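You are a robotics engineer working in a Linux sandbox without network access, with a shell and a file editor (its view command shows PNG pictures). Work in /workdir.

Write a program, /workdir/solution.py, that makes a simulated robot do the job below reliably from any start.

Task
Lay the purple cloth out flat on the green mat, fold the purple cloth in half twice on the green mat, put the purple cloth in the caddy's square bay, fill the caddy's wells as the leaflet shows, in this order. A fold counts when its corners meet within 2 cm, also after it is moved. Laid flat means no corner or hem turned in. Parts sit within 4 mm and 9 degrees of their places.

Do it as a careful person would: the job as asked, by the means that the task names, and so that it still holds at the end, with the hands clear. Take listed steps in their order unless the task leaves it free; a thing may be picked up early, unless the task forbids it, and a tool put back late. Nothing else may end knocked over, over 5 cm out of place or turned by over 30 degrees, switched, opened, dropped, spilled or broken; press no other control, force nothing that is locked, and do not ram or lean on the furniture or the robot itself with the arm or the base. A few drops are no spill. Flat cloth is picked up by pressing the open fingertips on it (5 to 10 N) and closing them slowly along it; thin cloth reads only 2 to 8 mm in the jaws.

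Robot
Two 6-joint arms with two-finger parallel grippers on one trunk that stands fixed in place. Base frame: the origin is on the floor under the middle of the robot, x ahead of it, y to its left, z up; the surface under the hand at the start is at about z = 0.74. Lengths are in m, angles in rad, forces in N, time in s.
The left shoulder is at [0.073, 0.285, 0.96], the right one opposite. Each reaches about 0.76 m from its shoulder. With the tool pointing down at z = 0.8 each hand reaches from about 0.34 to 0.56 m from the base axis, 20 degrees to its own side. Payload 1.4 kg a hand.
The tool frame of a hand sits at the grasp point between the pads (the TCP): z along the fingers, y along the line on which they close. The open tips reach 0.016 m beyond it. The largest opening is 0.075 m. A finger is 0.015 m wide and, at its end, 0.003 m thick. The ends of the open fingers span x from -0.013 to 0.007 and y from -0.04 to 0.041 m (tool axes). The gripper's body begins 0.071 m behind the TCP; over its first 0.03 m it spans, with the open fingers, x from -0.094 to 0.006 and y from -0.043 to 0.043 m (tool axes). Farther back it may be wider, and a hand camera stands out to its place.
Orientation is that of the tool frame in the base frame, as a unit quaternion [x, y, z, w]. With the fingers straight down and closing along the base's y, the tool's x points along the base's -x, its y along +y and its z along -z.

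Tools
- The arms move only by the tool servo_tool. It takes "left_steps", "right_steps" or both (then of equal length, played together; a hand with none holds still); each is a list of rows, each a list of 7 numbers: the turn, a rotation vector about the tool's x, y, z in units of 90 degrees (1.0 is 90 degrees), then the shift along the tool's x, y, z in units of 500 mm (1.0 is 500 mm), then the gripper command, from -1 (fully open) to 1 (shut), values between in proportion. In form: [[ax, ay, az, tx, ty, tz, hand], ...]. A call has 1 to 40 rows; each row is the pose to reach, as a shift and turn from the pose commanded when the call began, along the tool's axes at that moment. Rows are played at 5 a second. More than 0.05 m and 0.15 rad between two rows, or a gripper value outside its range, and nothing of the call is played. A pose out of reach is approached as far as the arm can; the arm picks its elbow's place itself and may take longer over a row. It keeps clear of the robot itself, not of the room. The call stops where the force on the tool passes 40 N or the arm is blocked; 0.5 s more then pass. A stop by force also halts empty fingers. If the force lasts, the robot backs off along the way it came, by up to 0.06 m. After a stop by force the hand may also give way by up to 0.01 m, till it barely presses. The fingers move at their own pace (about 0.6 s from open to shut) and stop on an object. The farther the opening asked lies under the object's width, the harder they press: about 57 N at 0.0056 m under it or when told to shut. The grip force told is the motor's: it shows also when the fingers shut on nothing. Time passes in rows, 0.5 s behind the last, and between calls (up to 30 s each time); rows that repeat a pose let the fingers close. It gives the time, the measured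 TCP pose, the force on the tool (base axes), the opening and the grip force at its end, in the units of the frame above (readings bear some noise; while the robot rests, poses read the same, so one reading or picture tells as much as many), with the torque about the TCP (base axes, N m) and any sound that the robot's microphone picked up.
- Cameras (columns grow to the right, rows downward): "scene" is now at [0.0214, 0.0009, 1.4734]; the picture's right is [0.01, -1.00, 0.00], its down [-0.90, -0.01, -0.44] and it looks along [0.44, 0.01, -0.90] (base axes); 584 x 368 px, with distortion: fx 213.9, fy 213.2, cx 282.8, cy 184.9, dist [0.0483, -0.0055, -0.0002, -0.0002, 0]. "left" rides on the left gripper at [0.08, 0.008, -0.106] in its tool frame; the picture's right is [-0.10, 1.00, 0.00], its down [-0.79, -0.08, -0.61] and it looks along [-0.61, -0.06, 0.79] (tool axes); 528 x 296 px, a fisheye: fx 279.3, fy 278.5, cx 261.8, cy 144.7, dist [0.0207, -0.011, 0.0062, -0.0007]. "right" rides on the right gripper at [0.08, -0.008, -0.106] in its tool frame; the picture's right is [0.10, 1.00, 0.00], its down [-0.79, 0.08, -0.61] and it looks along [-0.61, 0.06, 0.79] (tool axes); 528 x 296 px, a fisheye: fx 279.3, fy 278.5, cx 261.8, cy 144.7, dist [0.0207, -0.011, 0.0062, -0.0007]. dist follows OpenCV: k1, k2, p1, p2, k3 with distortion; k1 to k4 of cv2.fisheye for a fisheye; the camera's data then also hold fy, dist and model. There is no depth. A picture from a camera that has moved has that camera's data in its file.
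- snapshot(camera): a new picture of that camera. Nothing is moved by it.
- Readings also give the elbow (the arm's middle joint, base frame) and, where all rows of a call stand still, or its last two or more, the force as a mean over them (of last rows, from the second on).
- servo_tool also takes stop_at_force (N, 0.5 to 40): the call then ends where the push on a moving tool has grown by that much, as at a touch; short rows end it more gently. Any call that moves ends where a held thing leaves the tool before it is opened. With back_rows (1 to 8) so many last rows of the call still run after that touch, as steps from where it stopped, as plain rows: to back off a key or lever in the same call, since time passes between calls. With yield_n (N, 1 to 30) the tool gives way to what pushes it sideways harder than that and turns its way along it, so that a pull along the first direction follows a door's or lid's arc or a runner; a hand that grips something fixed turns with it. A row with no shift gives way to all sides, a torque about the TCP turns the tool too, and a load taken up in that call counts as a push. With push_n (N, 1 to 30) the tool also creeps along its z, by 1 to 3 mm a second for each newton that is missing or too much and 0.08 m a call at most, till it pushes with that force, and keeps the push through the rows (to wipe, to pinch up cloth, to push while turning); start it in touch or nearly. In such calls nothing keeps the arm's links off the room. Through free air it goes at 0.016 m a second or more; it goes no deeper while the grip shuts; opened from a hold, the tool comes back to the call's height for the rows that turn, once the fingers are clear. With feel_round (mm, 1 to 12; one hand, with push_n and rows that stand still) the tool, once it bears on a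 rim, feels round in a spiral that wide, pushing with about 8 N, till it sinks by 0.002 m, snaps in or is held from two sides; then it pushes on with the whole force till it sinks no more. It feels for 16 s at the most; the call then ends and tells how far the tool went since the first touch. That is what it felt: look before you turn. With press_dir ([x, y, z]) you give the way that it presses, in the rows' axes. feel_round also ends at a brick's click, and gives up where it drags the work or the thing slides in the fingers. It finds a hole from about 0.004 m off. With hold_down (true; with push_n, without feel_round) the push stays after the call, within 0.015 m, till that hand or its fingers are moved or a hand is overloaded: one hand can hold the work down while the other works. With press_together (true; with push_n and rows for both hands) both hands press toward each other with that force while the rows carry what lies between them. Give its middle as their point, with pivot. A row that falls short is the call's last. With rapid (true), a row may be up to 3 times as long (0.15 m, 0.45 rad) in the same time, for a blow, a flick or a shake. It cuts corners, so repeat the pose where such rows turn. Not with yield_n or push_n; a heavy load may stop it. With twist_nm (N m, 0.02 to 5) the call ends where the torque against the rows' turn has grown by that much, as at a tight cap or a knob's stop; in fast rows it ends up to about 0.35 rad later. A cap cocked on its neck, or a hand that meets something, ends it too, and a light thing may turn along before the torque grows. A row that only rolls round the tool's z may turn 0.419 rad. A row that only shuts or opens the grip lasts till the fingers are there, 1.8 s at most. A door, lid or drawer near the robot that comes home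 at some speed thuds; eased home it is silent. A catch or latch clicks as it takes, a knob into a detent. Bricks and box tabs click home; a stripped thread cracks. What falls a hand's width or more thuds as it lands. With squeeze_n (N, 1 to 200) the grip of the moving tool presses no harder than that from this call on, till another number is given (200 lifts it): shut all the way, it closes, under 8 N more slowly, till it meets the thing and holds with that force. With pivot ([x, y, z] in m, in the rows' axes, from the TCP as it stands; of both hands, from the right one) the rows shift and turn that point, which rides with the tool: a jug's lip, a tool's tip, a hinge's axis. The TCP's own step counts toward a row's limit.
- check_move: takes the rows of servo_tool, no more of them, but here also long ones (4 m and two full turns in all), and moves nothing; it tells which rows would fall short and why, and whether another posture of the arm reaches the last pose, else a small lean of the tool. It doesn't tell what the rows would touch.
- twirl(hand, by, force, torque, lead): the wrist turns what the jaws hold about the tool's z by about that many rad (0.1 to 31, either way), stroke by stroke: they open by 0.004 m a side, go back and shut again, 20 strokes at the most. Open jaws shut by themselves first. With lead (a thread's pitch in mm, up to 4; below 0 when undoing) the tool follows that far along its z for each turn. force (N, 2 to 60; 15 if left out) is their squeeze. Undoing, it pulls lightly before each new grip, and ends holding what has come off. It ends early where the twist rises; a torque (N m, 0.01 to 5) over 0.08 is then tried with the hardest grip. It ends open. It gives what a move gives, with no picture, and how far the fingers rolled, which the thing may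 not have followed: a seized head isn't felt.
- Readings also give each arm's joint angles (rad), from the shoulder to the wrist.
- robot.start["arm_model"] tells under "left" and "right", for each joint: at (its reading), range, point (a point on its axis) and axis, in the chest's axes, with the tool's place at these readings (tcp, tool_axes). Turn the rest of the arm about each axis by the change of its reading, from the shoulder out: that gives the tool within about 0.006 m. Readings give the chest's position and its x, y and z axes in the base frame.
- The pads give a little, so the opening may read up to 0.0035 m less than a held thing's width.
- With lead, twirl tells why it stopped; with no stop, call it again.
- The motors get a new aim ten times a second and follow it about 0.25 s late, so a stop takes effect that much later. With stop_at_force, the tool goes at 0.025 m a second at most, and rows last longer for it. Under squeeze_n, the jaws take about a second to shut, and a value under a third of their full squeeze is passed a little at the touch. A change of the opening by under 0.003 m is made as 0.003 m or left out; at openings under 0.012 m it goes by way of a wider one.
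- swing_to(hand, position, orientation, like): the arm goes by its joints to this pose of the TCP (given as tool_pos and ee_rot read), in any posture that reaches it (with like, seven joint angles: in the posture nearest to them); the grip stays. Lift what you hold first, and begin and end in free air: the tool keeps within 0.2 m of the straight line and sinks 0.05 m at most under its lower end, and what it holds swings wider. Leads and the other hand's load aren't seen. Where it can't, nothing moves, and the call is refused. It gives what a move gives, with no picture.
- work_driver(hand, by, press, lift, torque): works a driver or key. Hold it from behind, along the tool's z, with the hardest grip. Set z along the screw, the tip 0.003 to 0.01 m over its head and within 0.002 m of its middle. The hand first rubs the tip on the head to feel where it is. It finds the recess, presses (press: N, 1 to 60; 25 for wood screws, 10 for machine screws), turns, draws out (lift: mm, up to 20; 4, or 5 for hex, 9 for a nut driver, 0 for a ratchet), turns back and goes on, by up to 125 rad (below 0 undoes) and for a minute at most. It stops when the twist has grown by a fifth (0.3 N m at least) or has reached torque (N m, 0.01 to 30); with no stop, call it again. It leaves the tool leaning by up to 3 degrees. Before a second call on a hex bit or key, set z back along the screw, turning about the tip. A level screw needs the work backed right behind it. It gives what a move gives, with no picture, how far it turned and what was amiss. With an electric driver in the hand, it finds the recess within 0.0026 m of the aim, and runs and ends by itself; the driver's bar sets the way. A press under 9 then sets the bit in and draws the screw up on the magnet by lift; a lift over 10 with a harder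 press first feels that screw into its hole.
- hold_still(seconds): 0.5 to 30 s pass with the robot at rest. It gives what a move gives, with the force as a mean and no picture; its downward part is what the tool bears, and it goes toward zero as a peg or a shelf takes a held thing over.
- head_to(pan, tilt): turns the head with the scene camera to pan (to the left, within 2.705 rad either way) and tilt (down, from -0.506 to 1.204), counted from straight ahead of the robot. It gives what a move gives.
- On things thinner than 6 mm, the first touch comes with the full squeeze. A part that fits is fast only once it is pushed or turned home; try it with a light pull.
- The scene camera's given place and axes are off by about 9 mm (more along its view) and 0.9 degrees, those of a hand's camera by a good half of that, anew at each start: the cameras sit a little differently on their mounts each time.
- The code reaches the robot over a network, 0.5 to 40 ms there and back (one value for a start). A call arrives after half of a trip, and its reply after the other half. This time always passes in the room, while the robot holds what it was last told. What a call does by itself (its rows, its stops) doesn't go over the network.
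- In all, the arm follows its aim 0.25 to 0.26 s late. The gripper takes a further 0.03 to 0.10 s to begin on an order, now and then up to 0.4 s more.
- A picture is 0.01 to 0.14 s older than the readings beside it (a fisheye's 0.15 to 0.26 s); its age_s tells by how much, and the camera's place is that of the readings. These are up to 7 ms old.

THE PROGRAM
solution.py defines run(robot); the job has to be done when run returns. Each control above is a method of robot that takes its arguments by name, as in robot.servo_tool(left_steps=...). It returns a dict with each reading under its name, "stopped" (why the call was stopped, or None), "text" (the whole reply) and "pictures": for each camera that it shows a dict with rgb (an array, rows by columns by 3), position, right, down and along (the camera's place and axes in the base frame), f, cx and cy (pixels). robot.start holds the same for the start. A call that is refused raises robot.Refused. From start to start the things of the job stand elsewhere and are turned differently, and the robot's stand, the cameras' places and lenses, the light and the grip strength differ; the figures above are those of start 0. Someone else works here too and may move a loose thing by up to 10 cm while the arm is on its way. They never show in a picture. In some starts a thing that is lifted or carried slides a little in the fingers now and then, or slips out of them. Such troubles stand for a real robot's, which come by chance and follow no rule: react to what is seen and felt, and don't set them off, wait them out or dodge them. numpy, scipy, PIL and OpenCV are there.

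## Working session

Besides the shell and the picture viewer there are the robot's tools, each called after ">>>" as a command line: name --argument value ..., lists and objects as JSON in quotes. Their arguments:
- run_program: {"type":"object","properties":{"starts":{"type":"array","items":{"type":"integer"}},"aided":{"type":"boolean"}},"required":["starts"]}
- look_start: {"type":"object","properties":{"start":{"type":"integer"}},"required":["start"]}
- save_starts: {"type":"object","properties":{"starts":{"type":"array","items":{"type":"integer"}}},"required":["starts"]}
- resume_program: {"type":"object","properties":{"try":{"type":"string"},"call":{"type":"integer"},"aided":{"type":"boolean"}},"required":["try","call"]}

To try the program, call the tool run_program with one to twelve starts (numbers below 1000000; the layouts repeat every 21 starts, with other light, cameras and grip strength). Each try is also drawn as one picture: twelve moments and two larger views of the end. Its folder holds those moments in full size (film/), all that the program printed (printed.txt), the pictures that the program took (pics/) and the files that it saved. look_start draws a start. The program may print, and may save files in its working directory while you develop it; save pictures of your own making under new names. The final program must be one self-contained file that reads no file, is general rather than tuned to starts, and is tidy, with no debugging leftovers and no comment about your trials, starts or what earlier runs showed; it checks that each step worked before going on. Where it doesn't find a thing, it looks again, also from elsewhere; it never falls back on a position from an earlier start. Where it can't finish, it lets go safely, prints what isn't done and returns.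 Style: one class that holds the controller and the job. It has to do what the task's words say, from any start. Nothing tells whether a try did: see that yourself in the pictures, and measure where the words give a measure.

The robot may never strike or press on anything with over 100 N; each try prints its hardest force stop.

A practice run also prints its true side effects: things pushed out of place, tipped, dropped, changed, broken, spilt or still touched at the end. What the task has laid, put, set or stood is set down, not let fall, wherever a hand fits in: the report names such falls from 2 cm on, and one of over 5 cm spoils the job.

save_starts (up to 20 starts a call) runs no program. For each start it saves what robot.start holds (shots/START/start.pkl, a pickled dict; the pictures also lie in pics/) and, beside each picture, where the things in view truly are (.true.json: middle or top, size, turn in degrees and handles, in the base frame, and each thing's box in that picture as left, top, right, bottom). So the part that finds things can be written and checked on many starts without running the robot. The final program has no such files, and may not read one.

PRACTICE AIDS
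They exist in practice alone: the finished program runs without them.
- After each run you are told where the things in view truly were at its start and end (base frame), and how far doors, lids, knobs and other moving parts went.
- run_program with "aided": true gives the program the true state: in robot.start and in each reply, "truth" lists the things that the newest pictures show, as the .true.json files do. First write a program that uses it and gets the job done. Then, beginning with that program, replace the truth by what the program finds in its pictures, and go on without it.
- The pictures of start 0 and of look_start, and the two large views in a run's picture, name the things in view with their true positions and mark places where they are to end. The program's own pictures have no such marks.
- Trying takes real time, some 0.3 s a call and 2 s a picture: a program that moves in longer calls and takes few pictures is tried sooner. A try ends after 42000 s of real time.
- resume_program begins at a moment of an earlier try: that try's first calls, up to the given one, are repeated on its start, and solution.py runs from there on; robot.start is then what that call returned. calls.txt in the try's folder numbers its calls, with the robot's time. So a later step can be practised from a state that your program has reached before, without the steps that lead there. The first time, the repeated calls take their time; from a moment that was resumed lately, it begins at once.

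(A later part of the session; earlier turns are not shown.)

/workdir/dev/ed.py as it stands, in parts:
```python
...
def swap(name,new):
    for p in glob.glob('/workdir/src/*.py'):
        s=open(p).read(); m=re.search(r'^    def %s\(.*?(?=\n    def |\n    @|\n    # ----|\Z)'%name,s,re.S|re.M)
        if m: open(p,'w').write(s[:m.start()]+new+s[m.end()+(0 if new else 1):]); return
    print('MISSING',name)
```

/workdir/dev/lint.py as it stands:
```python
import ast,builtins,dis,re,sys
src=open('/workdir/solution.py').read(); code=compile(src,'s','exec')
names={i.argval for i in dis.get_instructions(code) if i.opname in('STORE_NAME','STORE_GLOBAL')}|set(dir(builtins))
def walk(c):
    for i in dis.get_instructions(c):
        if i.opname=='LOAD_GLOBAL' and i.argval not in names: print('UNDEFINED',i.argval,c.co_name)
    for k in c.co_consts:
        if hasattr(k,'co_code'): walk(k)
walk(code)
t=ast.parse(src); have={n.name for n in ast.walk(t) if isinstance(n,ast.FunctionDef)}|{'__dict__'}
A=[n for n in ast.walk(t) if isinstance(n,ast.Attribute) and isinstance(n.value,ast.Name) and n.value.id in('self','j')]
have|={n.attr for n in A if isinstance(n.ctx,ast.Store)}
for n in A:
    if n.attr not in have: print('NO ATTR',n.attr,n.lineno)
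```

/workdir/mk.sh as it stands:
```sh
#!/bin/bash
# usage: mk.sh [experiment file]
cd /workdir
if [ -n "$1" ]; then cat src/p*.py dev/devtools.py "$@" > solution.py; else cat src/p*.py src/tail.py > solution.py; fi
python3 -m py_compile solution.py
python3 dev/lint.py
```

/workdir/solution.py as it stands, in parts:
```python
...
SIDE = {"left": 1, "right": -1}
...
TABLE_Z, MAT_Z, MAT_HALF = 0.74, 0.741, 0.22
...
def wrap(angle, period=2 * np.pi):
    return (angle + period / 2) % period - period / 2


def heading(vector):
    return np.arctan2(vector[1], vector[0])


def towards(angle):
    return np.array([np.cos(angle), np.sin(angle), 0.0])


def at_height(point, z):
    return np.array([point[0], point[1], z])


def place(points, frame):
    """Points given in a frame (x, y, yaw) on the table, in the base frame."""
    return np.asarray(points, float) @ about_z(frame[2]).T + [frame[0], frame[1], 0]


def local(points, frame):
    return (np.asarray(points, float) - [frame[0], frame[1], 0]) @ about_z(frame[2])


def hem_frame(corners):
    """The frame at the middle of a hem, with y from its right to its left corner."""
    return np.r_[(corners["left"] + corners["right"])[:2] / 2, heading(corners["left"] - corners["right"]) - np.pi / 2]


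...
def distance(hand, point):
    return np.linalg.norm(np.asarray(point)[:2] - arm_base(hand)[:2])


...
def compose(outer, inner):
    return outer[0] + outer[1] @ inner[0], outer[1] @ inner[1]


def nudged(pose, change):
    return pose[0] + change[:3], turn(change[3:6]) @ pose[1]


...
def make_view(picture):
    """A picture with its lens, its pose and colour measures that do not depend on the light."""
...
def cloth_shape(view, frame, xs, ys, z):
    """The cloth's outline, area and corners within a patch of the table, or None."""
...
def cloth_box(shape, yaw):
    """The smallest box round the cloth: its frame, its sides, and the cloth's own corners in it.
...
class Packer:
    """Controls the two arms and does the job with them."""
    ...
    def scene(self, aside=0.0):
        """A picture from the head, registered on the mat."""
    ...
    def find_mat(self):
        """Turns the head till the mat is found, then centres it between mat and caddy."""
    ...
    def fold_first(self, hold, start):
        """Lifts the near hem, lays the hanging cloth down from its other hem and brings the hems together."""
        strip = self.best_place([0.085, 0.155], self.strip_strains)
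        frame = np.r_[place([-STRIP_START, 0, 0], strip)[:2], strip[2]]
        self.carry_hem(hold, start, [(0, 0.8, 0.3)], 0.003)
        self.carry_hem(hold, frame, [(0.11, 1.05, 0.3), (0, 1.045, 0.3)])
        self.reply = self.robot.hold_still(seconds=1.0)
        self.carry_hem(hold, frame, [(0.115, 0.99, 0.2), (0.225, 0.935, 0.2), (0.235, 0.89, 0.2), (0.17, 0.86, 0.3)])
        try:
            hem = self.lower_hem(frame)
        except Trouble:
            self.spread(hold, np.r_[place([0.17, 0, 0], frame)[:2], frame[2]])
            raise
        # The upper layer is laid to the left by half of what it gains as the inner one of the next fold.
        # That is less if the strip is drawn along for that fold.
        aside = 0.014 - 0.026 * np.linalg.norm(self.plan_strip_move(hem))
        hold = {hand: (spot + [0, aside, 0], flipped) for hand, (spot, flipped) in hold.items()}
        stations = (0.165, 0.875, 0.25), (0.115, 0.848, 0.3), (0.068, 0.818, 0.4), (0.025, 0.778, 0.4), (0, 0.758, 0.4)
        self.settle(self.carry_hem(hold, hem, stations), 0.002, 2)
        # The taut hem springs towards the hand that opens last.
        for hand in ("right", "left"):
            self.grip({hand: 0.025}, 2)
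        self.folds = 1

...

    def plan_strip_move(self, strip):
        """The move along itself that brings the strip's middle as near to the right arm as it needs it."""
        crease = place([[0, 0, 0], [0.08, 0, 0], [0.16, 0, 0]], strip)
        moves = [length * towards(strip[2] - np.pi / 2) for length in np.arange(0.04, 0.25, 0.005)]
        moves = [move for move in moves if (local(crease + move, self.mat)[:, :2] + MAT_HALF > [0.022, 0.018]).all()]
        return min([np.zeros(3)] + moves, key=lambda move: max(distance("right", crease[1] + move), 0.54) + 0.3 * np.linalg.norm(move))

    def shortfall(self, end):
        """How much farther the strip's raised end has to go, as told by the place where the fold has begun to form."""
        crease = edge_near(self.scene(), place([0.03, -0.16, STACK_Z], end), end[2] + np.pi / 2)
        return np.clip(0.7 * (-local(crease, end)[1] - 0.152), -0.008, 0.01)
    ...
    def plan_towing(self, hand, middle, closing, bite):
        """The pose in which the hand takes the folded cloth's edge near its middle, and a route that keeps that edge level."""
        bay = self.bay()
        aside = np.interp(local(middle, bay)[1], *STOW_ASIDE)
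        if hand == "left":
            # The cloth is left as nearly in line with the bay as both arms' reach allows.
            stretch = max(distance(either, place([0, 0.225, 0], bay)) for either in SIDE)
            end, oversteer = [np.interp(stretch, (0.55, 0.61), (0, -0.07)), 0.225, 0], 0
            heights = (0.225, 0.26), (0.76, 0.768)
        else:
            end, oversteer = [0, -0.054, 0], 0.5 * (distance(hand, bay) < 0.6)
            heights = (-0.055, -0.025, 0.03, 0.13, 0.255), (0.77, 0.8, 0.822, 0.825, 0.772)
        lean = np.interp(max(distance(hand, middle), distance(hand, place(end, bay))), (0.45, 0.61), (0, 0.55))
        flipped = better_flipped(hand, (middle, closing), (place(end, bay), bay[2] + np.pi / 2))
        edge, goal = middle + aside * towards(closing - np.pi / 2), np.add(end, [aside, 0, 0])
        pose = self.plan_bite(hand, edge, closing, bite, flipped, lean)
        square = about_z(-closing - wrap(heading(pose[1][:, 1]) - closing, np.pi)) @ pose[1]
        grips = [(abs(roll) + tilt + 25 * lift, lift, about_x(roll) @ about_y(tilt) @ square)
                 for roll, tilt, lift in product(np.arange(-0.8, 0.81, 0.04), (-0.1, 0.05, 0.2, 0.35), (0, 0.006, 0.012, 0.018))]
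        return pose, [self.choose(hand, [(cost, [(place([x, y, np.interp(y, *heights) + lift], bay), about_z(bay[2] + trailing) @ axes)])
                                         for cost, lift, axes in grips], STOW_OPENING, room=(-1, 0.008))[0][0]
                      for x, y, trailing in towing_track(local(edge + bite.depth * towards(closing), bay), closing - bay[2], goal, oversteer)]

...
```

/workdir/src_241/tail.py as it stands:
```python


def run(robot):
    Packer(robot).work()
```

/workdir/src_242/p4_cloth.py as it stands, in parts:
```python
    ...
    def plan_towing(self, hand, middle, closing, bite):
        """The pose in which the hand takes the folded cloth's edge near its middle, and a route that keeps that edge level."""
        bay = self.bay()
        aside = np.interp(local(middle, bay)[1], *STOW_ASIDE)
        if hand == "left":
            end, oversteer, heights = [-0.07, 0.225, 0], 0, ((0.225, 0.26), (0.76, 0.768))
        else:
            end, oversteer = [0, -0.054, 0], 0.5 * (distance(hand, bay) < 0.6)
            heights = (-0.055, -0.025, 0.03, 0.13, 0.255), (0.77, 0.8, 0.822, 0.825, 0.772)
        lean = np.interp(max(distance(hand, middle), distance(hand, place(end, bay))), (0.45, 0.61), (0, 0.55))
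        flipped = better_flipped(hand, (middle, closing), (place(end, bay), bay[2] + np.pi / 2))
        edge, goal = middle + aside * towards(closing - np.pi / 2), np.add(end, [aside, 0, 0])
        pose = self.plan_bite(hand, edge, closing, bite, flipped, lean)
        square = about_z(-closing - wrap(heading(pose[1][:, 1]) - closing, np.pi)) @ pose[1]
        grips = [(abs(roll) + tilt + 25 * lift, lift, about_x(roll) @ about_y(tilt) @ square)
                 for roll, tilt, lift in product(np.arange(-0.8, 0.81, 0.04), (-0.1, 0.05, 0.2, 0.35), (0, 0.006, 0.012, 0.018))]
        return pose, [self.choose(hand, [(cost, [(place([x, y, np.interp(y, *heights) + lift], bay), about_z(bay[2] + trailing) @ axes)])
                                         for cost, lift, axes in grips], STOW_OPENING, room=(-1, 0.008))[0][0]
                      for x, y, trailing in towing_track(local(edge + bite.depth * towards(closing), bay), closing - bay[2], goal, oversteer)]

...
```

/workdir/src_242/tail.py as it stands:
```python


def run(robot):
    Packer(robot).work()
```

```bash
cd /workdir && python3 - <<'Q'
import sys; sys.path.insert(0,'dev'); from ed import *
sub('''            # The cloth is left as nearly in line with the bay as both arms' reach allows.
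            stretch = max(distance(either, place([0, 0.225, 0], bay)) for either in SIDE)
            end, oversteer = [np.interp(stretch, (0.55, 0.61), (0, -0.07)), 0.225, 0], 0
            heights = (0.225, 0.26), (0.76, 0.768)
''','''            end, oversteer, heights = [-0.07, 0.225, 0], 0, ((0.225, 0.26), (0.76, 0.768))
''')
swap('plan_strip_move','''    def plan_strip_move(self, strip):
        """The move that brings the strip's middle near enough to the right arm: along itself, unless that leads off the mat."""
        crease, options = place([[0, 0, 0], [0.08, 0, 0], [0.16, 0, 0]], strip), []
        for length, swerve in [(0, 0), *product(np.arange(0.04, 0.25, 0.005), np.arange(0, 0.26, 0.05))]:
            move = length * towards(strip[2] - np.pi / 2 + swerve)
            if not length or (local(crease + move, self.mat)[:, :2] + MAT_HALF > [0.022, 0.018]).all():
                strain = np.maximum(distance("right", crease[1] + move) - np.array([0.54, 0.6]), 0) @ [1, 3]
                options.append((strain + 0.3 * length + 0.5 * swerve, move))
        return min(options, key=lambda option: option[0])[1]
''')
Q
./mk.sh | tail -5; cp solution.py safe_243.py; rm -rf src_243; cp -r src src_243; python3 - <<'Q'
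import sys,glob,json,cv2,numpy as np
sys.path.insert(0,'/workdir'); import solution as S, safe_242 as O
from types import SimpleNamespace as N
def load(f):
    d=json.load(open(f[:-3]+'json')); d['rgb']=cv2.imread(f)[...,::-1].copy(); return S.make_view(d)
for d in sorted(glob.glob('/workdir/runs/242_start*')):
    f=sorted(glob.glob(d+'/pics/*.png')); s=''.join(x.split('_')[-1][0] for x in f); i=s.find('slrlrs',20)
    j=S.Packer.__new__(S.Packer); q=[load(f[3]),load(f[4])]; j.turn_head=lambda p:0; j.snapshot=lambda c:q.pop(0)
    try: j.find_mat()
    except Exception as e: print(d,e); continue
    v=load(f[i+5]); v.pose=S.compose(v.pose,S.nudged((np.zeros(3),np.eye(3)),j.scene_change))
    sh=S.cloth_shape(v,j.mat,np.arange(-0.36, 0.36, 0.002),np.arange(-0.72, 0.4, 0.002),S.CLOTH_Z); seen=S.cloth_box(sh,j.mat[2])[2]
    st=S.hem_frame({'right':seen[0],'left':seen[1]}); c=S.place([.08,0,0],st)
    print(d[-4:],'hem in %.3f yaw %.2f'%(S.local(S.at_height(st,0),j.mat)[0]+.22,st[2]-j.mat[2]),*['| len %.3f sw %.2f d %.3f'%(np.linalg.norm(m),S.wrap(S.heading(m)-st[2]+np.pi/2)*m.any(),S.distance('right',c+m)) for m in (O.Packer.plan_strip_move(j,st),j.plan_strip_move(st))])
Q
```

```text
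1036 hem in 0.067 yaw 0.10 | len 0.155 sw 0.00 d 0.600 | len 0.155 sw 0.00 d 0.600
1037 hem in 0.027 yaw -0.01 | len 0.165 sw 0.00 d 0.590 | len 0.165 sw 0.00 d 0.590
1038 hem in 0.198 yaw -0.19 | len 0.170 sw 0.00 d 0.635 | len 0.170 sw 0.00 d 0.635
1039 hem in 0.054 yaw 0.05 | len 0.165 sw 0.00 d 0.615 | len 0.165 sw 0.00 d 0.615
1040 hem in 0.026 yaw 0.05 | len 0.040 sw 0.00 d 0.535 | len 0.040 sw 0.00 d 0.535
1041 hem in 0.028 yaw 0.01 | len 0.000 sw 0.00 d 0.520 | len 0.000 sw 0.00 d 0.520
1042 hem in 0.036 yaw 0.05 | len 0.000 sw 0.00 d 0.528 | len 0.000 sw 0.00 d 0.528
1043 hem in 0.048 yaw 0.05 | len 0.155 sw 0.00 d 0.607 | len 0.155 sw 0.00 d 0.607
1044 hem in 0.037 yaw 0.07 | len 0.145 sw 0.00 d 0.623 | len 0.145 sw 0.00 d 0.623
1045 hem in 0.043 yaw 0.05 | len 0.040 sw 0.00 d 0.537 | len 0.040 sw 0.00 d 0.537
1046 hem in 0.048 yaw 0.08 | len 0.155 sw 0.00 d 0.629 | len 0.155 sw 0.00 d 0.629
1047 hem in 0.071 yaw 0.05 | len 0.040 sw 0.00 d 0.523 | len 0.040 sw 0.00 d 0.523
```

>>> run_program --starts '[1037,1038,1048,1049,1050,1051,1052,1053,1054,1055,1056,1057]'

```text
start 1037: the simulator could not run this start; take another

start 1038: the simulator could not run this start; take another

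start 1048: the simulator could not run this start; take another

start 1049: the simulator could not run this start; take another

start 1050: the simulator could not run this start; take another

start 1051: the simulator could not run this start; take another

start 1052: the simulator could not run this start; take another

start 1053: the simulator could not run this start; take another

start 1054: the simulator could not run this start; take another

start 1055: the simulator could not run this start; take another

start 1056: the simulator could not run this start; take another

start 1057: the simulator could not run this start; take another
```

```bash
cd /workdir; df -h . /tmp | cat; du -sh runs; ls runs | sort -n | tail -4; cmp solution.py safe_243.py && python3 -c "import solution; print('imports fine', solution.run)"; free -g | head -2; ps aux --sort=-%cpu | head -4 | cut -c1-150
```

```text
Filesystem      Size  Used Avail Use% Mounted on
/dev/vda        252G   21G   61G  26% /
/dev/vda        252G   21G   61G  26% /
19G	runs
243_start1054
243_start1055
243_start1056
243_start1057
imports fine <function run at 0x7f5537c7c400>
               total        used        free      shared  buff/cache   available
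Mem:               3           0           3           0           0           3
USER       PID %CPU %MEM    VSZ   RSS TTY      STAT START   TIME COMMAND
root         1  0.4  0.3  65892 13692 ?        S<Ll Jan05   3:01 /process_api --firecracker-init --addr 0.0.0.0:2024 --max-ws-buffer-size 32768 --bloc
root        15  0.0  0.0      0     0 ?        I    Jan05   0:03 [rcu_preempt]
```

>>> run_program --starts '[1058,1059,1060,1061,1062,1063,1064,1065,1066,1067,1068,1069]'

```text
start 1058: the program ran to its end; ended at 679 s after 415 calls; force stops 0; side effects: none; picture: runs/244_start1058/film.png
truly, at the start (base frame, m): purple cloth middle [0.429, 0.107, 0.749], its own corners [[0.517, 0.046, 0.762], [0.253, 0.159, 0.766], [0.308, 0.148, 0.748], [0.598, 0.133, 0.743]], 43% lying open; green mat top [0.495, 0.394, 0.741], turned -93.0 degrees; caddy's square bay top [0.5, -0.085, 0.745], turned -93.0 degrees; wax tin middle [0.306, -0.125, 0.76], turned 164.0 degrees; chrome paste tin middle [0.352, -0.001, 0.76], turned 111.0 degrees; alloy polish bottle middle [0.244, -0.031, 0.782], turned 36.0 degrees; touch-up paint bottle middle [0.243, -0.194, 0.77], turned -21.0 degrees; visor spray bottle middle [0.348, -0.193, 0.785], turned 21.0 degrees; saddle soap bottle middle [0.261, -0.256, 0.78], turned -136.0 degrees; spoke brush middle [0.338, -0.313, 0.777], turned -81.0 degrees; caddy middle [0.496, -0.146, 0.755], turned -93.0 degrees
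truly, at the end (base frame, m): purple cloth middle [0.504, -0.083, 0.758], its own corners [[0.438, -0.014, 0.76], [0.434, -0.014, 0.754], [0.437, -0.018, 0.748], [0.436, -0.014, 0.766]], 26% lying open; green mat top [0.495, 0.394, 0.741], turned -93.0 degrees; caddy's square bay top [0.499, -0.085, 0.745], turned -93.0 degrees; wax tin middle [0.431, -0.208, 0.765], turned 142.0 degrees; chrome paste tin middle [0.492, -0.211, 0.765], turned 76.0 degrees; alloy polish bottle middle [0.551, -0.214, 0.787], turned -19.0 degrees; touch-up paint bottle middle [0.42, -0.267, 0.775], turned -81.0 degrees; visor spray bottle middle [0.506, -0.273, 0.79], turned 4.0 degrees; saddle soap bottle middle [0.553, -0.275, 0.785], turned 164.0 degrees; spoke brush middle [0.461, -0.271, 0.782], turned -80.0 degrees; orange t-shirt middle [0.373, 0.789, 0.778], its own corners (two of the hem, then the upper outer ends) [[0.299, 0.793, 0.741], [0.371, 0.803, 0.741], [0.421, 0.692, 0.741], [0.327, 0.875, 0.741]], the middle of its top edge [0.451, 0.775, 0.747], 19% lying open

start 1059: the program ran to its end; ended at 917 s after 592 calls; force stops 0; side effects: none; picture: runs/244_start1059/film.png
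truly, at the start (base frame, m): purple cloth middle [0.444, 0.077, 0.749], its own corners [[0.552, 0.077, 0.762], [0.27, 0.02, 0.766], [0.322, 0.042, 0.748], [0.568, 0.195, 0.743]], 43% lying open; green mat top [0.335, 0.351, 0.741], turned -58.0 degrees; caddy's square bay top [0.612, -0.041, 0.745], turned -58.0 degrees; wax tin middle [0.456, -0.142, 0.76], turned 160.0 degrees; chrome paste tin middle [0.543, -0.28, 0.76], turned -63.0 degrees; alloy polish bottle middle [0.486, -0.214, 0.782], turned 154.0 degrees; touch-up paint bottle middle [0.546, -0.206, 0.77], turned -146.0 degrees; visor spray bottle middle [0.487, -0.337, 0.785], turned -43.0 degrees; saddle soap bottle middle [0.374, -0.101, 0.78], turned -163.0 degrees; spoke brush middle [0.415, -0.217, 0.777], turned 168.0 degrees
truly, at the end (base frame, m): purple cloth middle [0.609, -0.051, 0.758], its own corners [[0.52, -0.005, 0.76], [0.518, -0.01, 0.756], [0.514, -0.013, 0.749], [0.528, -0.009, 0.766]], 27% lying open; green mat top [0.335, 0.351, 0.741], turned -58.0 degrees; caddy's square bay top [0.608, -0.047, 0.745], turned -65.0 degrees; wax tin middle [0.607, -0.186, 0.765], turned 170.0 degrees; chrome paste tin middle [0.662, -0.16, 0.765], turned -107.0 degrees; alloy polish bottle middle [0.715, -0.139, 0.787], turned 137.0 degrees; touch-up paint bottle middle [0.624, -0.244, 0.775], turned -156.0 degrees; visor spray bottle middle [0.701, -0.209, 0.79], turned -31.0 degrees; saddle soap bottle middle [0.745, -0.19, 0.785], turned 166.0 degrees; spoke brush middle [0.662, -0.227, 0.782], turned 159.0 degrees; orange t-shirt middle [0.009, 0.606, 0.778], its own corners (two of the hem, then the upper outer ends) [[-0.053, 0.567, 0.741], [0.0, 0.616, 0.741], [0.105, 0.553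, 0.741], [-0.077, 0.651, 0.741]], the middle of its top edge [0.082, 0.639, 0.747], 19% lying open; folded yellow t-shirt middle [0.201, 0.736, 0.771], turned -57.0 degrees; folded blue t-shirt middle [0.214, 0.735, 0.75], turned -60.0 degrees
Trying again, as the chrome paste tin is no longer under the hand.

start 1060: the program ran to its end; ended at 706 s after 437 calls; force stops 0; side effects: none; picture: runs/244_start1060/film.png
truly, at the start (base frame, m): purple cloth middle [0.482, 0.069, 0.749], its own corners [[0.571, 0.008, 0.762], [0.306, 0.12, 0.766], [0.362, 0.109, 0.748], [0.652, 0.096, 0.743]], 43% lying open; green mat top [0.547, 0.356, 0.741], turned -93.0 degrees; caddy's square bay top [0.554, -0.123, 0.745], turned -93.0 degrees; wax tin middle [0.314, -0.125, 0.76], turned -27.0 degrees; chrome paste tin middle [0.35, -0.248, 0.76], turned -39.0 degrees; alloy polish bottle middle [0.312, -0.05, 0.782], turned 32.0 degrees; touch-up paint bottle middle [0.354, -0.327, 0.77], turned 153.0 degrees; visor spray bottle middle [0.404, -0.327, 0.785], turned -62.0 degrees; saddle soap bottle middle [0.417, -0.05, 0.78], turned 150.0 degrees; spoke brush middle [0.395, -0.153, 0.777], turned 117.0 degrees; caddy middle [0.552, -0.184, 0.755], turned -93.0 degrees
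truly, at the end (base frame, m): purple cloth middle [0.544, -0.119, 0.758], its own corners [[0.468, -0.063, 0.77], [0.471, -0.056, 0.759], [0.473, -0.054, 0.748], [0.467, -0.065, 0.776]], 26% lying open; green mat top [0.547, 0.356, 0.741], turned -93.0 degrees; caddy's square bay top [0.554, -0.123, 0.745], turned -93.0 degrees; wax tin middle [0.487, -0.246, 0.765], turned -55.0 degrees; chrome paste tin middle [0.548, -0.249, 0.765], turned -38.0 degrees; alloy polish bottle middle [0.607, -0.252, 0.787], turned -9.0 degrees; touch-up paint bottle middle [0.476, -0.306, 0.775], turned 158.0 degrees; visor spray bottle middle [0.562, -0.31, 0.79], turned -59.0 degrees; saddle soap bottle middle [0.61, -0.312, 0.785], turned 114.0 degrees; spoke brush middle [0.517, -0.308, 0.782], turned 92.0 degrees
Trying again, as the chrome paste tin slipped out of the fingers.

start 1061: the program ran to its end; ended at 738 s after 493 calls; force stops 0; side effects: none; picture: runs/244_start1061/film.png
truly, at the start (base frame, m): purple cloth middle [0.531, -0.209, 0.749], its own corners [[0.628, -0.255, 0.762], [0.349, -0.187, 0.766], [0.405, -0.189, 0.748], [0.693, -0.155, 0.743]], 43% lying open; green mat top [0.549, 0.085, 0.741], turned -83.0 degrees; caddy's square bay top [0.633, -0.387, 0.745], turned -83.0 degrees; wax tin middle [0.412, -0.489, 0.76], turned 68.0 degrees; chrome paste tin middle [0.462, -0.358, 0.76], turned -9.0 degrees; alloy polish bottle middle [0.499, -0.573, 0.782], turned 27.0 degrees; touch-up paint bottle middle [0.444, -0.639, 0.77], turned 32.0 degrees; visor spray bottle middle [0.435, -0.583, 0.785], turned -165.0 degrees; saddle soap bottle middle [0.396, -0.343, 0.78], turned -105.0 degrees; spoke brush middle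 [0.495, -0.501, 0.777], turned 171.0 degrees
truly, at the end (base frame, m): purple cloth middle [0.632, -0.388, 0.758], its own corners [[0.55, -0.33, 0.759], [0.559, -0.322, 0.755], [0.564, -0.325, 0.748], [0.553, -0.33, 0.766]], 27% lying open; green mat top [0.549, 0.085, 0.741], turned -83.0 degrees; caddy's square bay top [0.632, -0.39, 0.745], turned -89.0 degrees; wax tin middle [0.578, -0.517, 0.765], turned 76.0 degrees; chrome paste tin middle [0.637, -0.516, 0.765], turned -113.0 degrees; alloy polish bottle middle [0.695, -0.514, 0.787], turned 20.0 degrees; touch-up paint bottle middle [0.568, -0.578, 0.775], turned -38.0 degrees; visor spray bottle middle [0.653, -0.575, 0.79], turned -136.0 degrees; saddle soap bottle middle [0.704, -0.577, 0.785], turned -130.0 degrees; spoke brush middle [0.611, -0.577, 0.782], turned 172.0 degrees; orange t-shirt middle [0.362, 0.456, 0.776], its own corners (two of the hem, then the upper outer ends) [[0.289, 0.446, 0.741], [0.358, 0.467, 0.741], [0.426, 0.366, 0.741], [0.302, 0.531, 0.741]], the middle of its top edge [0.441, 0.453, 0.747], 19% lying open

start 1062: the program ran to its end; ended at 628 s after 407 calls; force stops 0; side effects: none; picture: runs/244_start1062/film.png
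truly, at the start (base frame, m): purple cloth middle [0.425, -0.22, 0.749], its own corners [[0.515, -0.279, 0.762], [0.247, -0.174, 0.766], [0.303, -0.184, 0.748], [0.593, -0.188, 0.743]], 43% lying open; green mat top [0.481, 0.069, 0.741], turned -91.0 degrees; caddy's square bay top [0.502, -0.41, 0.745], turned -91.0 degrees; wax tin middle [0.354, -0.432, 0.76], turned -89.0 degrees; chrome paste tin middle [0.328, -0.62, 0.76], turned 100.0 degrees; alloy polish bottle middle [0.352, -0.337, 0.782], turned -26.0 degrees; touch-up paint bottle middle [0.353, -0.501, 0.77], turned -58.0 degrees; visor spray bottle middle [0.258, -0.597, 0.785], turned 107.0 degrees; saddle soap bottle middle [0.259, -0.447, 0.78], turned 88.0 degrees; spoke brush middle [0.245, -0.385, 0.777], turned -16.0 degrees; caddy middle [0.501, -0.471, 0.755], turned -91.0 degrees
truly, at the end (base frame, m): purple cloth middle [0.507, -0.412, 0.757], its own corners [[0.446, -0.335, 0.759], [0.436, -0.338, 0.756], [0.436, -0.341, 0.748], [0.443, -0.341, 0.765]], 27% lying open; green mat top [0.481, 0.069, 0.741], turned -91.0 degrees; caddy's square bay top [0.502, -0.41, 0.745], turned -91.0 degrees; wax tin middle [0.44, -0.536, 0.765], turned -98.0 degrees; chrome paste tin middle [0.501, -0.536, 0.765], turned 123.0 degrees; alloy polish bottle middle [0.558, -0.537, 0.787], turned -45.0 degrees; touch-up paint bottle middle [0.43, -0.595, 0.775], turned -63.0 degrees; visor spray bottle middle [0.515, -0.597, 0.79], turned 138.0 degrees; saddle soap bottle middle [0.564, -0.598, 0.785], turned 153.0 degrees; spoke brush middle [0.471, -0.596, 0.782], turned -114.0 degrees; orange t-shirt middle [0.345, 0.46, 0.778], its own corners (two of the hem, then the upper outer ends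) [[0.272, 0.461, 0.741], [0.343, 0.473, 0.741], [0.397, 0.364, 0.741], [0.297, 0.544, 0.741]], the middle of its top edge [0.424, 0.448, 0.747], 19% lying open

start 1063: the program ran to its end; ended at 645 s after 418 calls; force stops 0; side effects: none; picture: runs/244_start1063/film.png
truly, at the start (base frame, m): purple cloth middle [0.466, -0.227, 0.749], its own corners [[0.565, -0.271, 0.762], [0.284, -0.21, 0.766], [0.341, -0.21, 0.748], [0.628, -0.17, 0.744]], 42% lying open; green mat top [0.499, 0.062, 0.741], turned -82.0 degrees; caddy's square bay top [0.593, -0.408, 0.745], turned -82.0 degrees; wax tin middle [0.367, -0.499, 0.76], turned 136.0 degrees; chrome paste tin middle [0.439, -0.627, 0.76], turned 69.0 degrees; alloy polish bottle middle [0.345, -0.366, 0.782], turned -81.0 degrees; touch-up paint bottle middle [0.451, -0.516, 0.77], turned -21.0 degrees; visor spray bottle middle [0.41, -0.563, 0.785], turned -87.0 degrees; saddle soap bottle middle [0.43, -0.404, 0.78], turned 171.0 degrees; spoke brush middle [0.334, -0.569, 0.777], turned 102.0 degrees
truly, at the end (base frame, m): purple cloth middle [0.596, -0.419, 0.758], its own corners [[0.518, -0.352, 0.761], [0.512, -0.357, 0.756], [0.517, -0.364, 0.748], [0.525, -0.357, 0.766]], 27% lying open; green mat top [0.499, 0.062, 0.741], turned -82.0 degrees; caddy's square bay top [0.593, -0.408, 0.745], turned -82.0 degrees; wax tin middle [0.549, -0.541, 0.765], turned 142.0 degrees; chrome paste tin middle [0.611, -0.533, 0.765], turned 19.0 degrees; alloy polish bottle middle [0.668, -0.525, 0.787], turned -63.0 degrees; touch-up paint bottle middle [0.551, -0.602, 0.775], turned -24.0 degrees; visor spray bottle middle [0.636, -0.591, 0.79], turned -48.0 degrees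; saddle soap bottle middle [0.682, -0.584, 0.785], turned 171.0 degrees; spoke brush middle [0.591, -0.598, 0.782], turned 155.0 degrees; orange t-shirt middle [0.303, 0.428, 0.777], its own corners (two of the hem, then the upper outer ends) [[0.231, 0.416, 0.741], [0.299, 0.44, 0.741], [0.369, 0.34, 0.741], [0.242, 0.503, 0.741]], the middle of its top edge [0.383, 0.427, 0.747], 19% lying open

start 1064: the program ran to its end; ended at 672 s after 427 calls; force stops 0; side effects: none; picture: runs/244_start1064/film.png
truly, at the start (base frame, m): purple cloth middle [0.511, 0.047, 0.749], its own corners [[0.604, -0.008, 0.762], [0.332, 0.086, 0.766], [0.388, 0.079, 0.748], [0.678, 0.085, 0.743]], 43% lying open; green mat top [0.557, 0.338, 0.741], turned -89.0 degrees; caddy's square bay top [0.596, -0.14, 0.745], turned -89.0 degrees; wax tin middle [0.418, -0.08, 0.76], turned -17.0 degrees; chrome paste tin middle [0.442, -0.241, 0.76], turned 85.0 degrees; alloy polish bottle middle [0.447, -0.323, 0.782], turned -72.0 degrees; touch-up paint bottle middle [0.341, -0.212, 0.77], turned 87.0 degrees; visor spray bottle middle [0.353, -0.359, 0.785], turned 80.0 degrees; saddle soap bottle middle [0.401, -0.165, 0.78], turned -20.0 degrees; spoke brush middle [0.331, -0.023, 0.777], turned 53.0 degrees; caddy middle [0.597, -0.201, 0.755], turned -89.0 degrees
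truly, at the end (base frame, m): purple cloth middle [0.582, -0.143, 0.759], its own corners [[0.505, -0.082, 0.772], [0.512, -0.074, 0.759], [0.509, -0.083, 0.748], [0.52, -0.074, 0.765]], 26% lying open; green mat top [0.557, 0.338, 0.741], turned -89.0 degrees; caddy's square bay top [0.596, -0.14, 0.745], turned -89.0 degrees; wax tin middle [0.539, -0.267, 0.765], turned -40.0 degrees; chrome paste tin middle [0.598, -0.267, 0.765], turned 80.0 degrees; alloy polish bottle middle [0.657, -0.265, 0.787], turned -67.0 degrees; touch-up paint bottle middle [0.53, -0.327, 0.775], turned 66.0 degrees; visor spray bottle middle [0.616, -0.326, 0.79], turned 87.0 degrees; saddle soap bottle middle [0.664, -0.324, 0.785], turned -18.0 degrees; spoke brush middle [0.573, -0.327, 0.782], turned 7.0 degrees; orange t-shirt middle [0.406, 0.723, 0.778], its own corners (two of the hem, then the upper outer ends) [[0.332, 0.722, 0.741], [0.403, 0.737, 0.741], [0.461, 0.63, 0.741], [0.354, 0.806, 0.741]], the middle of its top edge [0.485, 0.715, 0.747], 19% lying open
Trying again, as the wax tin slipped out of the fingers.

start 1065: the program ran to its end; ended at 691 s after 431 calls; force stops 0; side effects: none; picture: runs/244_start1065/film.png
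truly, at the start (base frame, m): purple cloth middle [0.52, 0.054, 0.749], its own corners [[0.604, -0.013, 0.762], [0.348, 0.118, 0.766], [0.402, 0.103, 0.748], [0.69, 0.069, 0.743]], 43% lying open; green mat top [0.606, 0.336, 0.741], turned -97.0 degrees; caddy's square bay top [0.577, -0.143, 0.745], turned -97.0 degrees; wax tin middle [0.334, -0.17, 0.76], turned -175.0 degrees; chrome paste tin middle [0.393, -0.343, 0.76], turned -31.0 degrees; alloy polish bottle middle [0.401, -0.262, 0.782], turned 119.0 degrees; touch-up paint bottle middle [0.326, -0.303, 0.77], turned -99.0 degrees; visor spray bottle middle [0.313, -0.243, 0.785], turned 140.0 degrees; saddle soap bottle middle [0.358, -0.074, 0.78], turned 42.0 degrees; spoke brush middle [0.417, -0.145, 0.777], turned -44.0 degrees; caddy middle [0.57, -0.203, 0.755], turned -97.0 degrees
truly, at the end (base frame, m): purple cloth middle [0.575, -0.142, 0.758], its own corners [[0.519, -0.063, 0.76], [0.502, -0.068, 0.757], [0.504, -0.075, 0.748], [0.516, -0.074, 0.766]], 28% lying open; green mat top [0.606, 0.336, 0.741], turned -97.0 degrees; caddy's square bay top [0.577, -0.143, 0.745], turned -97.0 degrees; wax tin middle [0.501, -0.261, 0.765], turned 165.0 degrees; chrome paste tin middle [0.563, -0.268, 0.765], turned -20.0 degrees; alloy polish bottle middle [0.62, -0.275, 0.787], turned 115.0 degrees; touch-up paint bottle middle [0.486, -0.319, 0.775], turned -118.0 degrees; visor spray bottle middle [0.571, -0.33, 0.79], turned 125.0 degrees; saddle soap bottle middle [0.619, -0.335, 0.785], turned 2.0 degrees; spoke brush middle [0.527, -0.324, 0.782], turned -71.0 degrees

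start 1066: the program ran to its end; ended at 642 s after 420 calls; force stops 0; side effects: none; picture: runs/244_start1066/film.png
truly, at the start (base frame, m): purple cloth middle [0.491, -0.181, 0.749], its own corners [[0.589, -0.226, 0.762], [0.309, -0.16, 0.766], [0.366, -0.162, 0.748], [0.654, -0.126, 0.743]], 43% lying open; green mat top [0.507, 0.113, 0.741], turned -83.0 degrees; caddy's square bay top [0.595, -0.358, 0.745], turned -83.0 degrees; wax tin middle [0.443, -0.524, 0.76], turned 32.0 degrees; chrome paste tin middle [0.367, -0.46, 0.76], turned -83.0 degrees; alloy polish bottle middle [0.317, -0.226, 0.782], turned -176.0 degrees; touch-up paint bottle middle [0.448, -0.423, 0.77], turned -144.0 degrees; visor spray bottle middle [0.449, -0.604, 0.785], turned -143.0 degrees; saddle soap bottle middle [0.365, -0.396, 0.78], turned 143.0 degrees; spoke brush middle [0.441, -0.335, 0.777], turned 30.0 degrees
truly, at the end (base frame, m): purple cloth middle [0.601, -0.361, 0.758], its own corners [[0.524, -0.293, 0.759], [0.52, -0.299, 0.755], [0.524, -0.304, 0.748], [0.526, -0.299, 0.765]], 27% lying open; green mat top [0.507, 0.113, 0.741], turned -83.0 degrees; caddy's square bay top [0.595, -0.358, 0.745], turned -83.0 degrees; wax tin middle [0.552, -0.49, 0.765], turned 42.0 degrees; chrome paste tin middle [0.611, -0.483, 0.765], turned -91.0 degrees; alloy polish bottle middle [0.668, -0.476, 0.787], turned 108.0 degrees; touch-up paint bottle middle [0.549, -0.551, 0.775], turned -155.0 degrees; visor spray bottle middle [0.634, -0.541, 0.79], turned -110.0 degrees; saddle soap bottle middle [0.681, -0.535, 0.785], turned 147.0 degrees; spoke brush middle [0.59, -0.546, 0.782], turned 19.0 degrees; orange t-shirt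 middle [0.317, 0.481, 0.778], its own corners (two of the hem, then the upper outer ends) [[0.245, 0.472, 0.741], [0.314, 0.494, 0.741], [0.382, 0.393, 0.741], [0.258, 0.558, 0.741]], the middle of its top edge [0.397, 0.48, 0.747], 19% lying open

start 1067: the program ran to its end; ended at 653 s after 414 calls; force stops 0; side effects: none; picture: runs/244_start1067/film.png
truly, at the start (base frame, m): purple cloth middle [0.489, 0.094, 0.749], its own corners [[0.573, 0.027, 0.762], [0.317, 0.157, 0.766], [0.371, 0.142, 0.748], [0.659, 0.109, 0.743]], 43% lying open; green mat top [0.574, 0.376, 0.741], turned -97.0 degrees; caddy's square bay top [0.547, -0.103, 0.745], turned -97.0 degrees; wax tin middle [0.394, -0.046, 0.76], turned 115.0 degrees; chrome paste tin middle [0.305, -0.214, 0.76], turned 105.0 degrees; alloy polish bottle middle [0.362, -0.145, 0.782], turned 16.0 degrees; touch-up paint bottle middle [0.297, -0.124, 0.77], turned 53.0 degrees; visor spray bottle middle [0.376, -0.301, 0.785], turned -156.0 degrees; saddle soap bottle middle [0.306, -0.041, 0.78], turned -69.0 degrees; spoke brush middle [0.387, -0.239, 0.777], turned -69.0 degrees; caddy middle [0.54, -0.163, 0.755], turned -97.0 degrees
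truly, at the end (base frame, m): purple cloth middle [0.535, -0.108, 0.758], its own corners [[0.464, -0.039, 0.758], [0.473, -0.024, 0.756], [0.475, -0.036, 0.748], [0.465, -0.039, 0.766]], 27% lying open; green mat top [0.574, 0.376, 0.741], turned -97.0 degrees; caddy's square bay top [0.547, -0.103, 0.745], turned -97.0 degrees; wax tin middle [0.474, -0.221, 0.765], turned 88.0 degrees; chrome paste tin middle [0.533, -0.229, 0.765], turned 77.0 degrees; alloy polish bottle middle [0.59, -0.237, 0.787], turned -5.0 degrees; touch-up paint bottle middle [0.456, -0.281, 0.775], turned 10.0 degrees; visor spray bottle middle [0.542, -0.291, 0.79], turned -155.0 degrees; saddle soap bottle middle [0.589, -0.296, 0.785], turned -115.0 degrees; spoke brush middle [0.497, -0.286, 0.782], turned -61.0 degrees

start 1068: the program ran to its end; ended at 645 s after 431 calls; force stops 0; side effects: none; picture: runs/244_start1068/film.png
truly, at the start (base frame, m): purple cloth middle [0.411, -0.176, 0.749], its own corners [[0.506, -0.225, 0.762], [0.229, -0.147, 0.766], [0.286, -0.151, 0.748], [0.575, -0.127, 0.743]], 43% lying open; green mat top [0.439, 0.118, 0.741], turned -85.0 degrees; caddy's square bay top [0.506, -0.357, 0.745], turned -85.0 degrees; wax tin middle [0.338, -0.324, 0.76], turned -78.0 degrees; chrome paste tin middle [0.366, -0.425, 0.76], turned -81.0 degrees; alloy polish bottle middle [0.304, -0.437, 0.782], turned -162.0 degrees; touch-up paint bottle middle [0.307, -0.499, 0.77], turned 21.0 degrees; visor spray bottle middle [0.368, -0.494, 0.785], turned -38.0 degrees; saddle soap bottle middle [0.232, -0.352, 0.78], turned 24.0 degrees; spoke brush middle [0.323, -0.564, 0.777], turned 166.0 degrees; caddy middle [0.511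, -0.418, 0.755], turned -85.0 degrees
truly, at the end (base frame, m): purple cloth middle [0.512, -0.366, 0.758], its own corners [[0.44, -0.297, 0.759], [0.43, -0.301, 0.756], [0.432, -0.311, 0.748], [0.441, -0.301, 0.765]], 26% lying open; green mat top [0.439, 0.118, 0.741], turned -85.0 degrees; caddy's square bay top [0.506, -0.357, 0.745], turned -85.0 degrees; wax tin middle [0.455, -0.487, 0.765], turned -99.0 degrees; chrome paste tin middle [0.518, -0.482, 0.765], turned -80.0 degrees; alloy polish bottle middle [0.575, -0.478, 0.787], turned -125.0 degrees; touch-up paint bottle middle [0.453, -0.548, 0.775], turned 27.0 degrees; visor spray bottle middle [0.538, -0.542, 0.79], turned -27.0 degrees; saddle soap bottle middle [0.586, -0.539, 0.785], turned 89.0 degrees; spoke brush middle [0.493, -0.545, 0.782], turned -178.0 degrees; orange t-shirt middle [0.265, 0.493, 0.777], its own corners (two of the hem, then the upper outer ends) [[0.191, 0.487, 0.741], [0.261, 0.506, 0.741], [0.326, 0.403, 0.741], [0.208, 0.572, 0.741]], the middle of its top edge [0.344, 0.489, 0.747], 19% lying open
Trying again, as the wax tin slipped out of the fingers.

start 1069: the program ran to its end; ended at 990 s after 621 calls; force stops 0; side effects: none; picture: runs/244_start1069/film.png
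truly, at the start (base frame, m): purple cloth middle [0.477, 0.059, 0.749], its own corners [[0.584, 0.065, 0.762], [0.306, -0.009, 0.766], [0.357, 0.016, 0.748], [0.594, 0.184, 0.743]], 43% lying open; green mat top [0.352, 0.326, 0.741], turned -55.0 degrees; caddy's square bay top [0.651, -0.049, 0.745], turned -55.0 degrees; wax tin middle [0.549, -0.165, 0.76], turned -64.0 degrees; chrome paste tin middle [0.569, -0.356, 0.76], turned 127.0 degrees; alloy polish bottle middle [0.506, -0.255, 0.782], turned -2.0 degrees; touch-up paint bottle middle [0.423, -0.13, 0.77], turned 67.0 degrees; visor spray bottle middle [0.578, -0.227, 0.785], turned 84.0 degrees; saddle soap bottle middle [0.474, -0.201, 0.78], turned 53.0 degrees; spoke brush middle [0.474, -0.079, 0.777], turned 132.0 degrees
truly, at the end (base frame, m): purple cloth middle [0.635, -0.056, 0.758], its own corners [[0.543, -0.012, 0.759], [0.539, -0.018, 0.757], [0.541, -0.027, 0.749], [0.548, -0.014, 0.765]], 27% lying open; green mat top [0.352, 0.326, 0.741], turned -55.0 degrees; caddy's square bay top [0.629, -0.063, 0.745], turned -64.0 degrees; wax tin middle [0.633, -0.202, 0.765], turned -130.0 degrees; chrome paste tin middle [0.685, -0.176, 0.765], turned 132.0 degrees; alloy polish bottle middle [0.738, -0.15, 0.787], turned 3.0 degrees; touch-up paint bottle middle [0.652, -0.262, 0.775], turned 38.0 degrees; visor spray bottle middle [0.728, -0.223, 0.79], turned 91.0 degrees; saddle soap bottle middle [0.77, -0.201, 0.785], turned 44.0 degrees; spoke brush middle [0.687, -0.243, 0.782], turned 108.0 degrees; orange t-shirt middle [0.011, 0.561, 0.778], its own corners (two of the hem, then the upper outer ends) [[-0.048, 0.518, 0.741], [0.002, 0.57, 0.741], [0.11, 0.514, 0.741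], [-0.077, 0.6, 0.741]], the middle of its top edge [0.082, 0.598, 0.747], 19% lying open; folded yellow t-shirt middle [0.196, 0.702, 0.771], turned -54.0 degrees; folded blue t-shirt middle [0.209, 0.702, 0.75], turned -56.0 degrees
Trying again, as the wax tin is no longer under the hand.
```

```bash
cd /workdir && cmp solution.py safe_243.py && cmp solution.py runs/244_start1069/solution.py && cat > dev/t244.py <<'Q'
import numpy as np,cv2
from scipy.spatial.distance import pdist
W=np.array([[-.060,-.0665],[.002,-.0665],[.060,-.0665],[-.068,-.1265],[.018,-.1265],[.066,-.1265],[-.027,-.1265]])-[0,.061]
R={
1058:([[438,-14,760],[434,-14,754],[437,-18,748],[436,-14,766]],(499,-85,-93),[[431,-208],[492,-211],[551,-214],[420,-267],[506,-273],[553,-275],[461,-271]]),
1059:([[520,-5,760],[518,-10,756],[514,-13,749],[528,-9,766]],(608,-47,-65),[[607,-186],[662,-160],[715,-139],[624,-244],[701,-209],[745,-190],[662,-227]]),
1060:([[468,-63,770],[471,-56,759],[473,-54,748],[467,-65,776]],(554,-123,-93),[[487,-246],[548,-249],[607,-252],[476,-306],[562,-310],[610,-312],[517,-308]]),
1061:([[550,-330,759],[559,-322,755],[564,-325,748],[553,-330,766]],(632,-390,-89),[[578,-517],[637,-516],[695,-514],[568,-578],[653,-575],[704,-577],[611,-577]]),
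1062:([[446,-335,759],[436,-338,756],[436,-341,748],[443,-341,765]],(502,-410,-91),[[440,-536],[501,-536],[558,-537],[430,-595],[515,-597],[564,-598],[471,-596]]),
1063:([[518,-352,761],[512,-357,756],[517,-364,748],[525,-357,766]],(593,-408,-82),[[549,-541],[611,-533],[668,-525],[551,-602],[636,-591],[682,-584],[591,-598]]),
1064:([[505,-82,772],[512,-74,759],[509,-83,748],[520,-74,765]],(596,-140,-89),[[539,-267],[598,-267],[657,-265],[530,-327],[616,-326],[664,-324],[573,-327]]),
1065:([[519,-63,760],[502,-68,757],[504,-75,748],[516,-74,766]],(577,-143,-97),[[501,-261],[563,-268],[620,-275],[486,-319],[571,-330],[619,-335],[527,-324]]),
1066:([[524,-293,759],[520,-299,755],[524,-304,748],[526,-299,765]],(595,-358,-83),[[552,-490],[611,-483],[668,-476],[549,-551],[634,-541],[681,-535],[590,-546]]),
1067:([[464,-39,758],[473,-24,756],[475,-36,748],[465,-39,766]],(547,-103,-97),[[474,-221],[533,-229],[590,-237],[456,-281],[542,-291],[589,-296],[497,-286]]),
1068:([[440,-297,759],[430,-301,756],[432,-311,748],[441,-301,765]],(506,-357,-85),[[455,-487],[518,-482],[575,-478],[453,-548],[538,-542],[586,-539],[493,-545]]),
1069:([[543,-12,759],[539,-18,757],[541,-27,749],[548,-14,765]],(629,-63,-64),[[633,-202],[685,-176],[738,-150],[652,-262],[728,-223],[770,-201],[687,-243]])}
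ims=[]
for s,(c,b,p) in R.items():
    c=np.array(c,float); a=np.radians(b[2]+90); M=np.array([[np.cos(a),-np.sin(a)],[np.sin(a),np.cos(a)]])
    off=np.linalg.norm((np.array(p)-b[:2])@M-1e3*W,axis=1); loc=(c[:,:2]-b[:2])@M
    print(s,'gap from above %.1f  in 3D %.1f | worst part %.1f mm | corners max |x|,|y| in bay %s top z %d'%(pdist(c[:,:2]).max(),pdist(c).max(),off.max(),np.abs(loc).max(0).round(),c[:,2].max()))
    import glob
    f=sorted(glob.glob('runs/244_start%d/pics/*scene.png'%s))[-1]; i=cv2.imread(f)
    h=cv2.cvtColor(i,cv2.COLOR_BGR2HSV); m=(h[...,0]>120)&(h[...,0]<150)&(h[...,1]>70)&(h[...,2]>50)
    n,l,st,ce=cv2.connectedComponentsWithStats(m.astype(np.uint8)); x,y=ce[1+np.argmax(st[1:,4])].astype(int)
    i=np.clip(cv2.resize(i[y-40:y+45,x-45:x+75],(400,283),interpolation=cv2.INTER_CUBIC)*1.3,0,255).astype(np.uint8); cv2.putText(i,str(s),(2,14),0,.5,(0,0,255)); ims.append(i)
cv2.imwrite('view/a.png',np.vstack([np.hstack(ims[k:k+4]) for k in (0,4,8)]))
Q
python3 dev/t244.py
```

```text
1058 gap from above 5.0  in 3D 18.5 | worst part 2.7 mm | corners max |x|,|y| in bay [69. 68.] top z 766
1059 gap from above 14.6  in 3D 22.4 | worst part 2.6 mm | corners max |x|,|y| in bay [71. 75.] top z 766
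1060 gap from above 12.5  in 3D 30.7 | worst part 1.9 mm | corners max |x|,|y| in bay [90. 65.] top z 776
1061 gap from above 14.9  in 3D 21.7 | worst part 4.1 mm | corners max |x|,|y| in bay [81. 69.] top z 766
1062 gap from above 11.7  in 3D 18.4 | worst part 2.3 mm | corners max |x|,|y| in bay [67. 74.] top z 765
1063 gap from above 13.0  in 3D 20.9 | worst part 2.8 mm | corners max |x|,|y| in bay [73. 66.] top z 766
1064 gap from above 17.0  in 3D 24.4 | worst part 2.6 mm | corners max |x|,|y| in bay [90. 67.] top z 772
1065 gap from above 19.2  in 3D 22.6 | worst part 2.2 mm | corners max |x|,|y| in bay [84. 72.] top z 766
1066 gap from above 11.0  in 3D 17.8 | worst part 2.6 mm | corners max |x|,|y| in bay [67. 73.] top z 765
1067 gap from above 17.5  in 3D 20.8 | worst part 2.4 mm | corners max |x|,|y| in bay [90. 69.] top z 766
1068 gap from above 16.1  in 3D 21.7 | worst part 3.2 mm | corners max |x|,|y| in bay [71. 66.] top z 765
1069 gap from above 15.1  in 3D 21.8 | worst part 2.8 mm | corners max |x|,|y| in bay [63. 84.] top z 765
```

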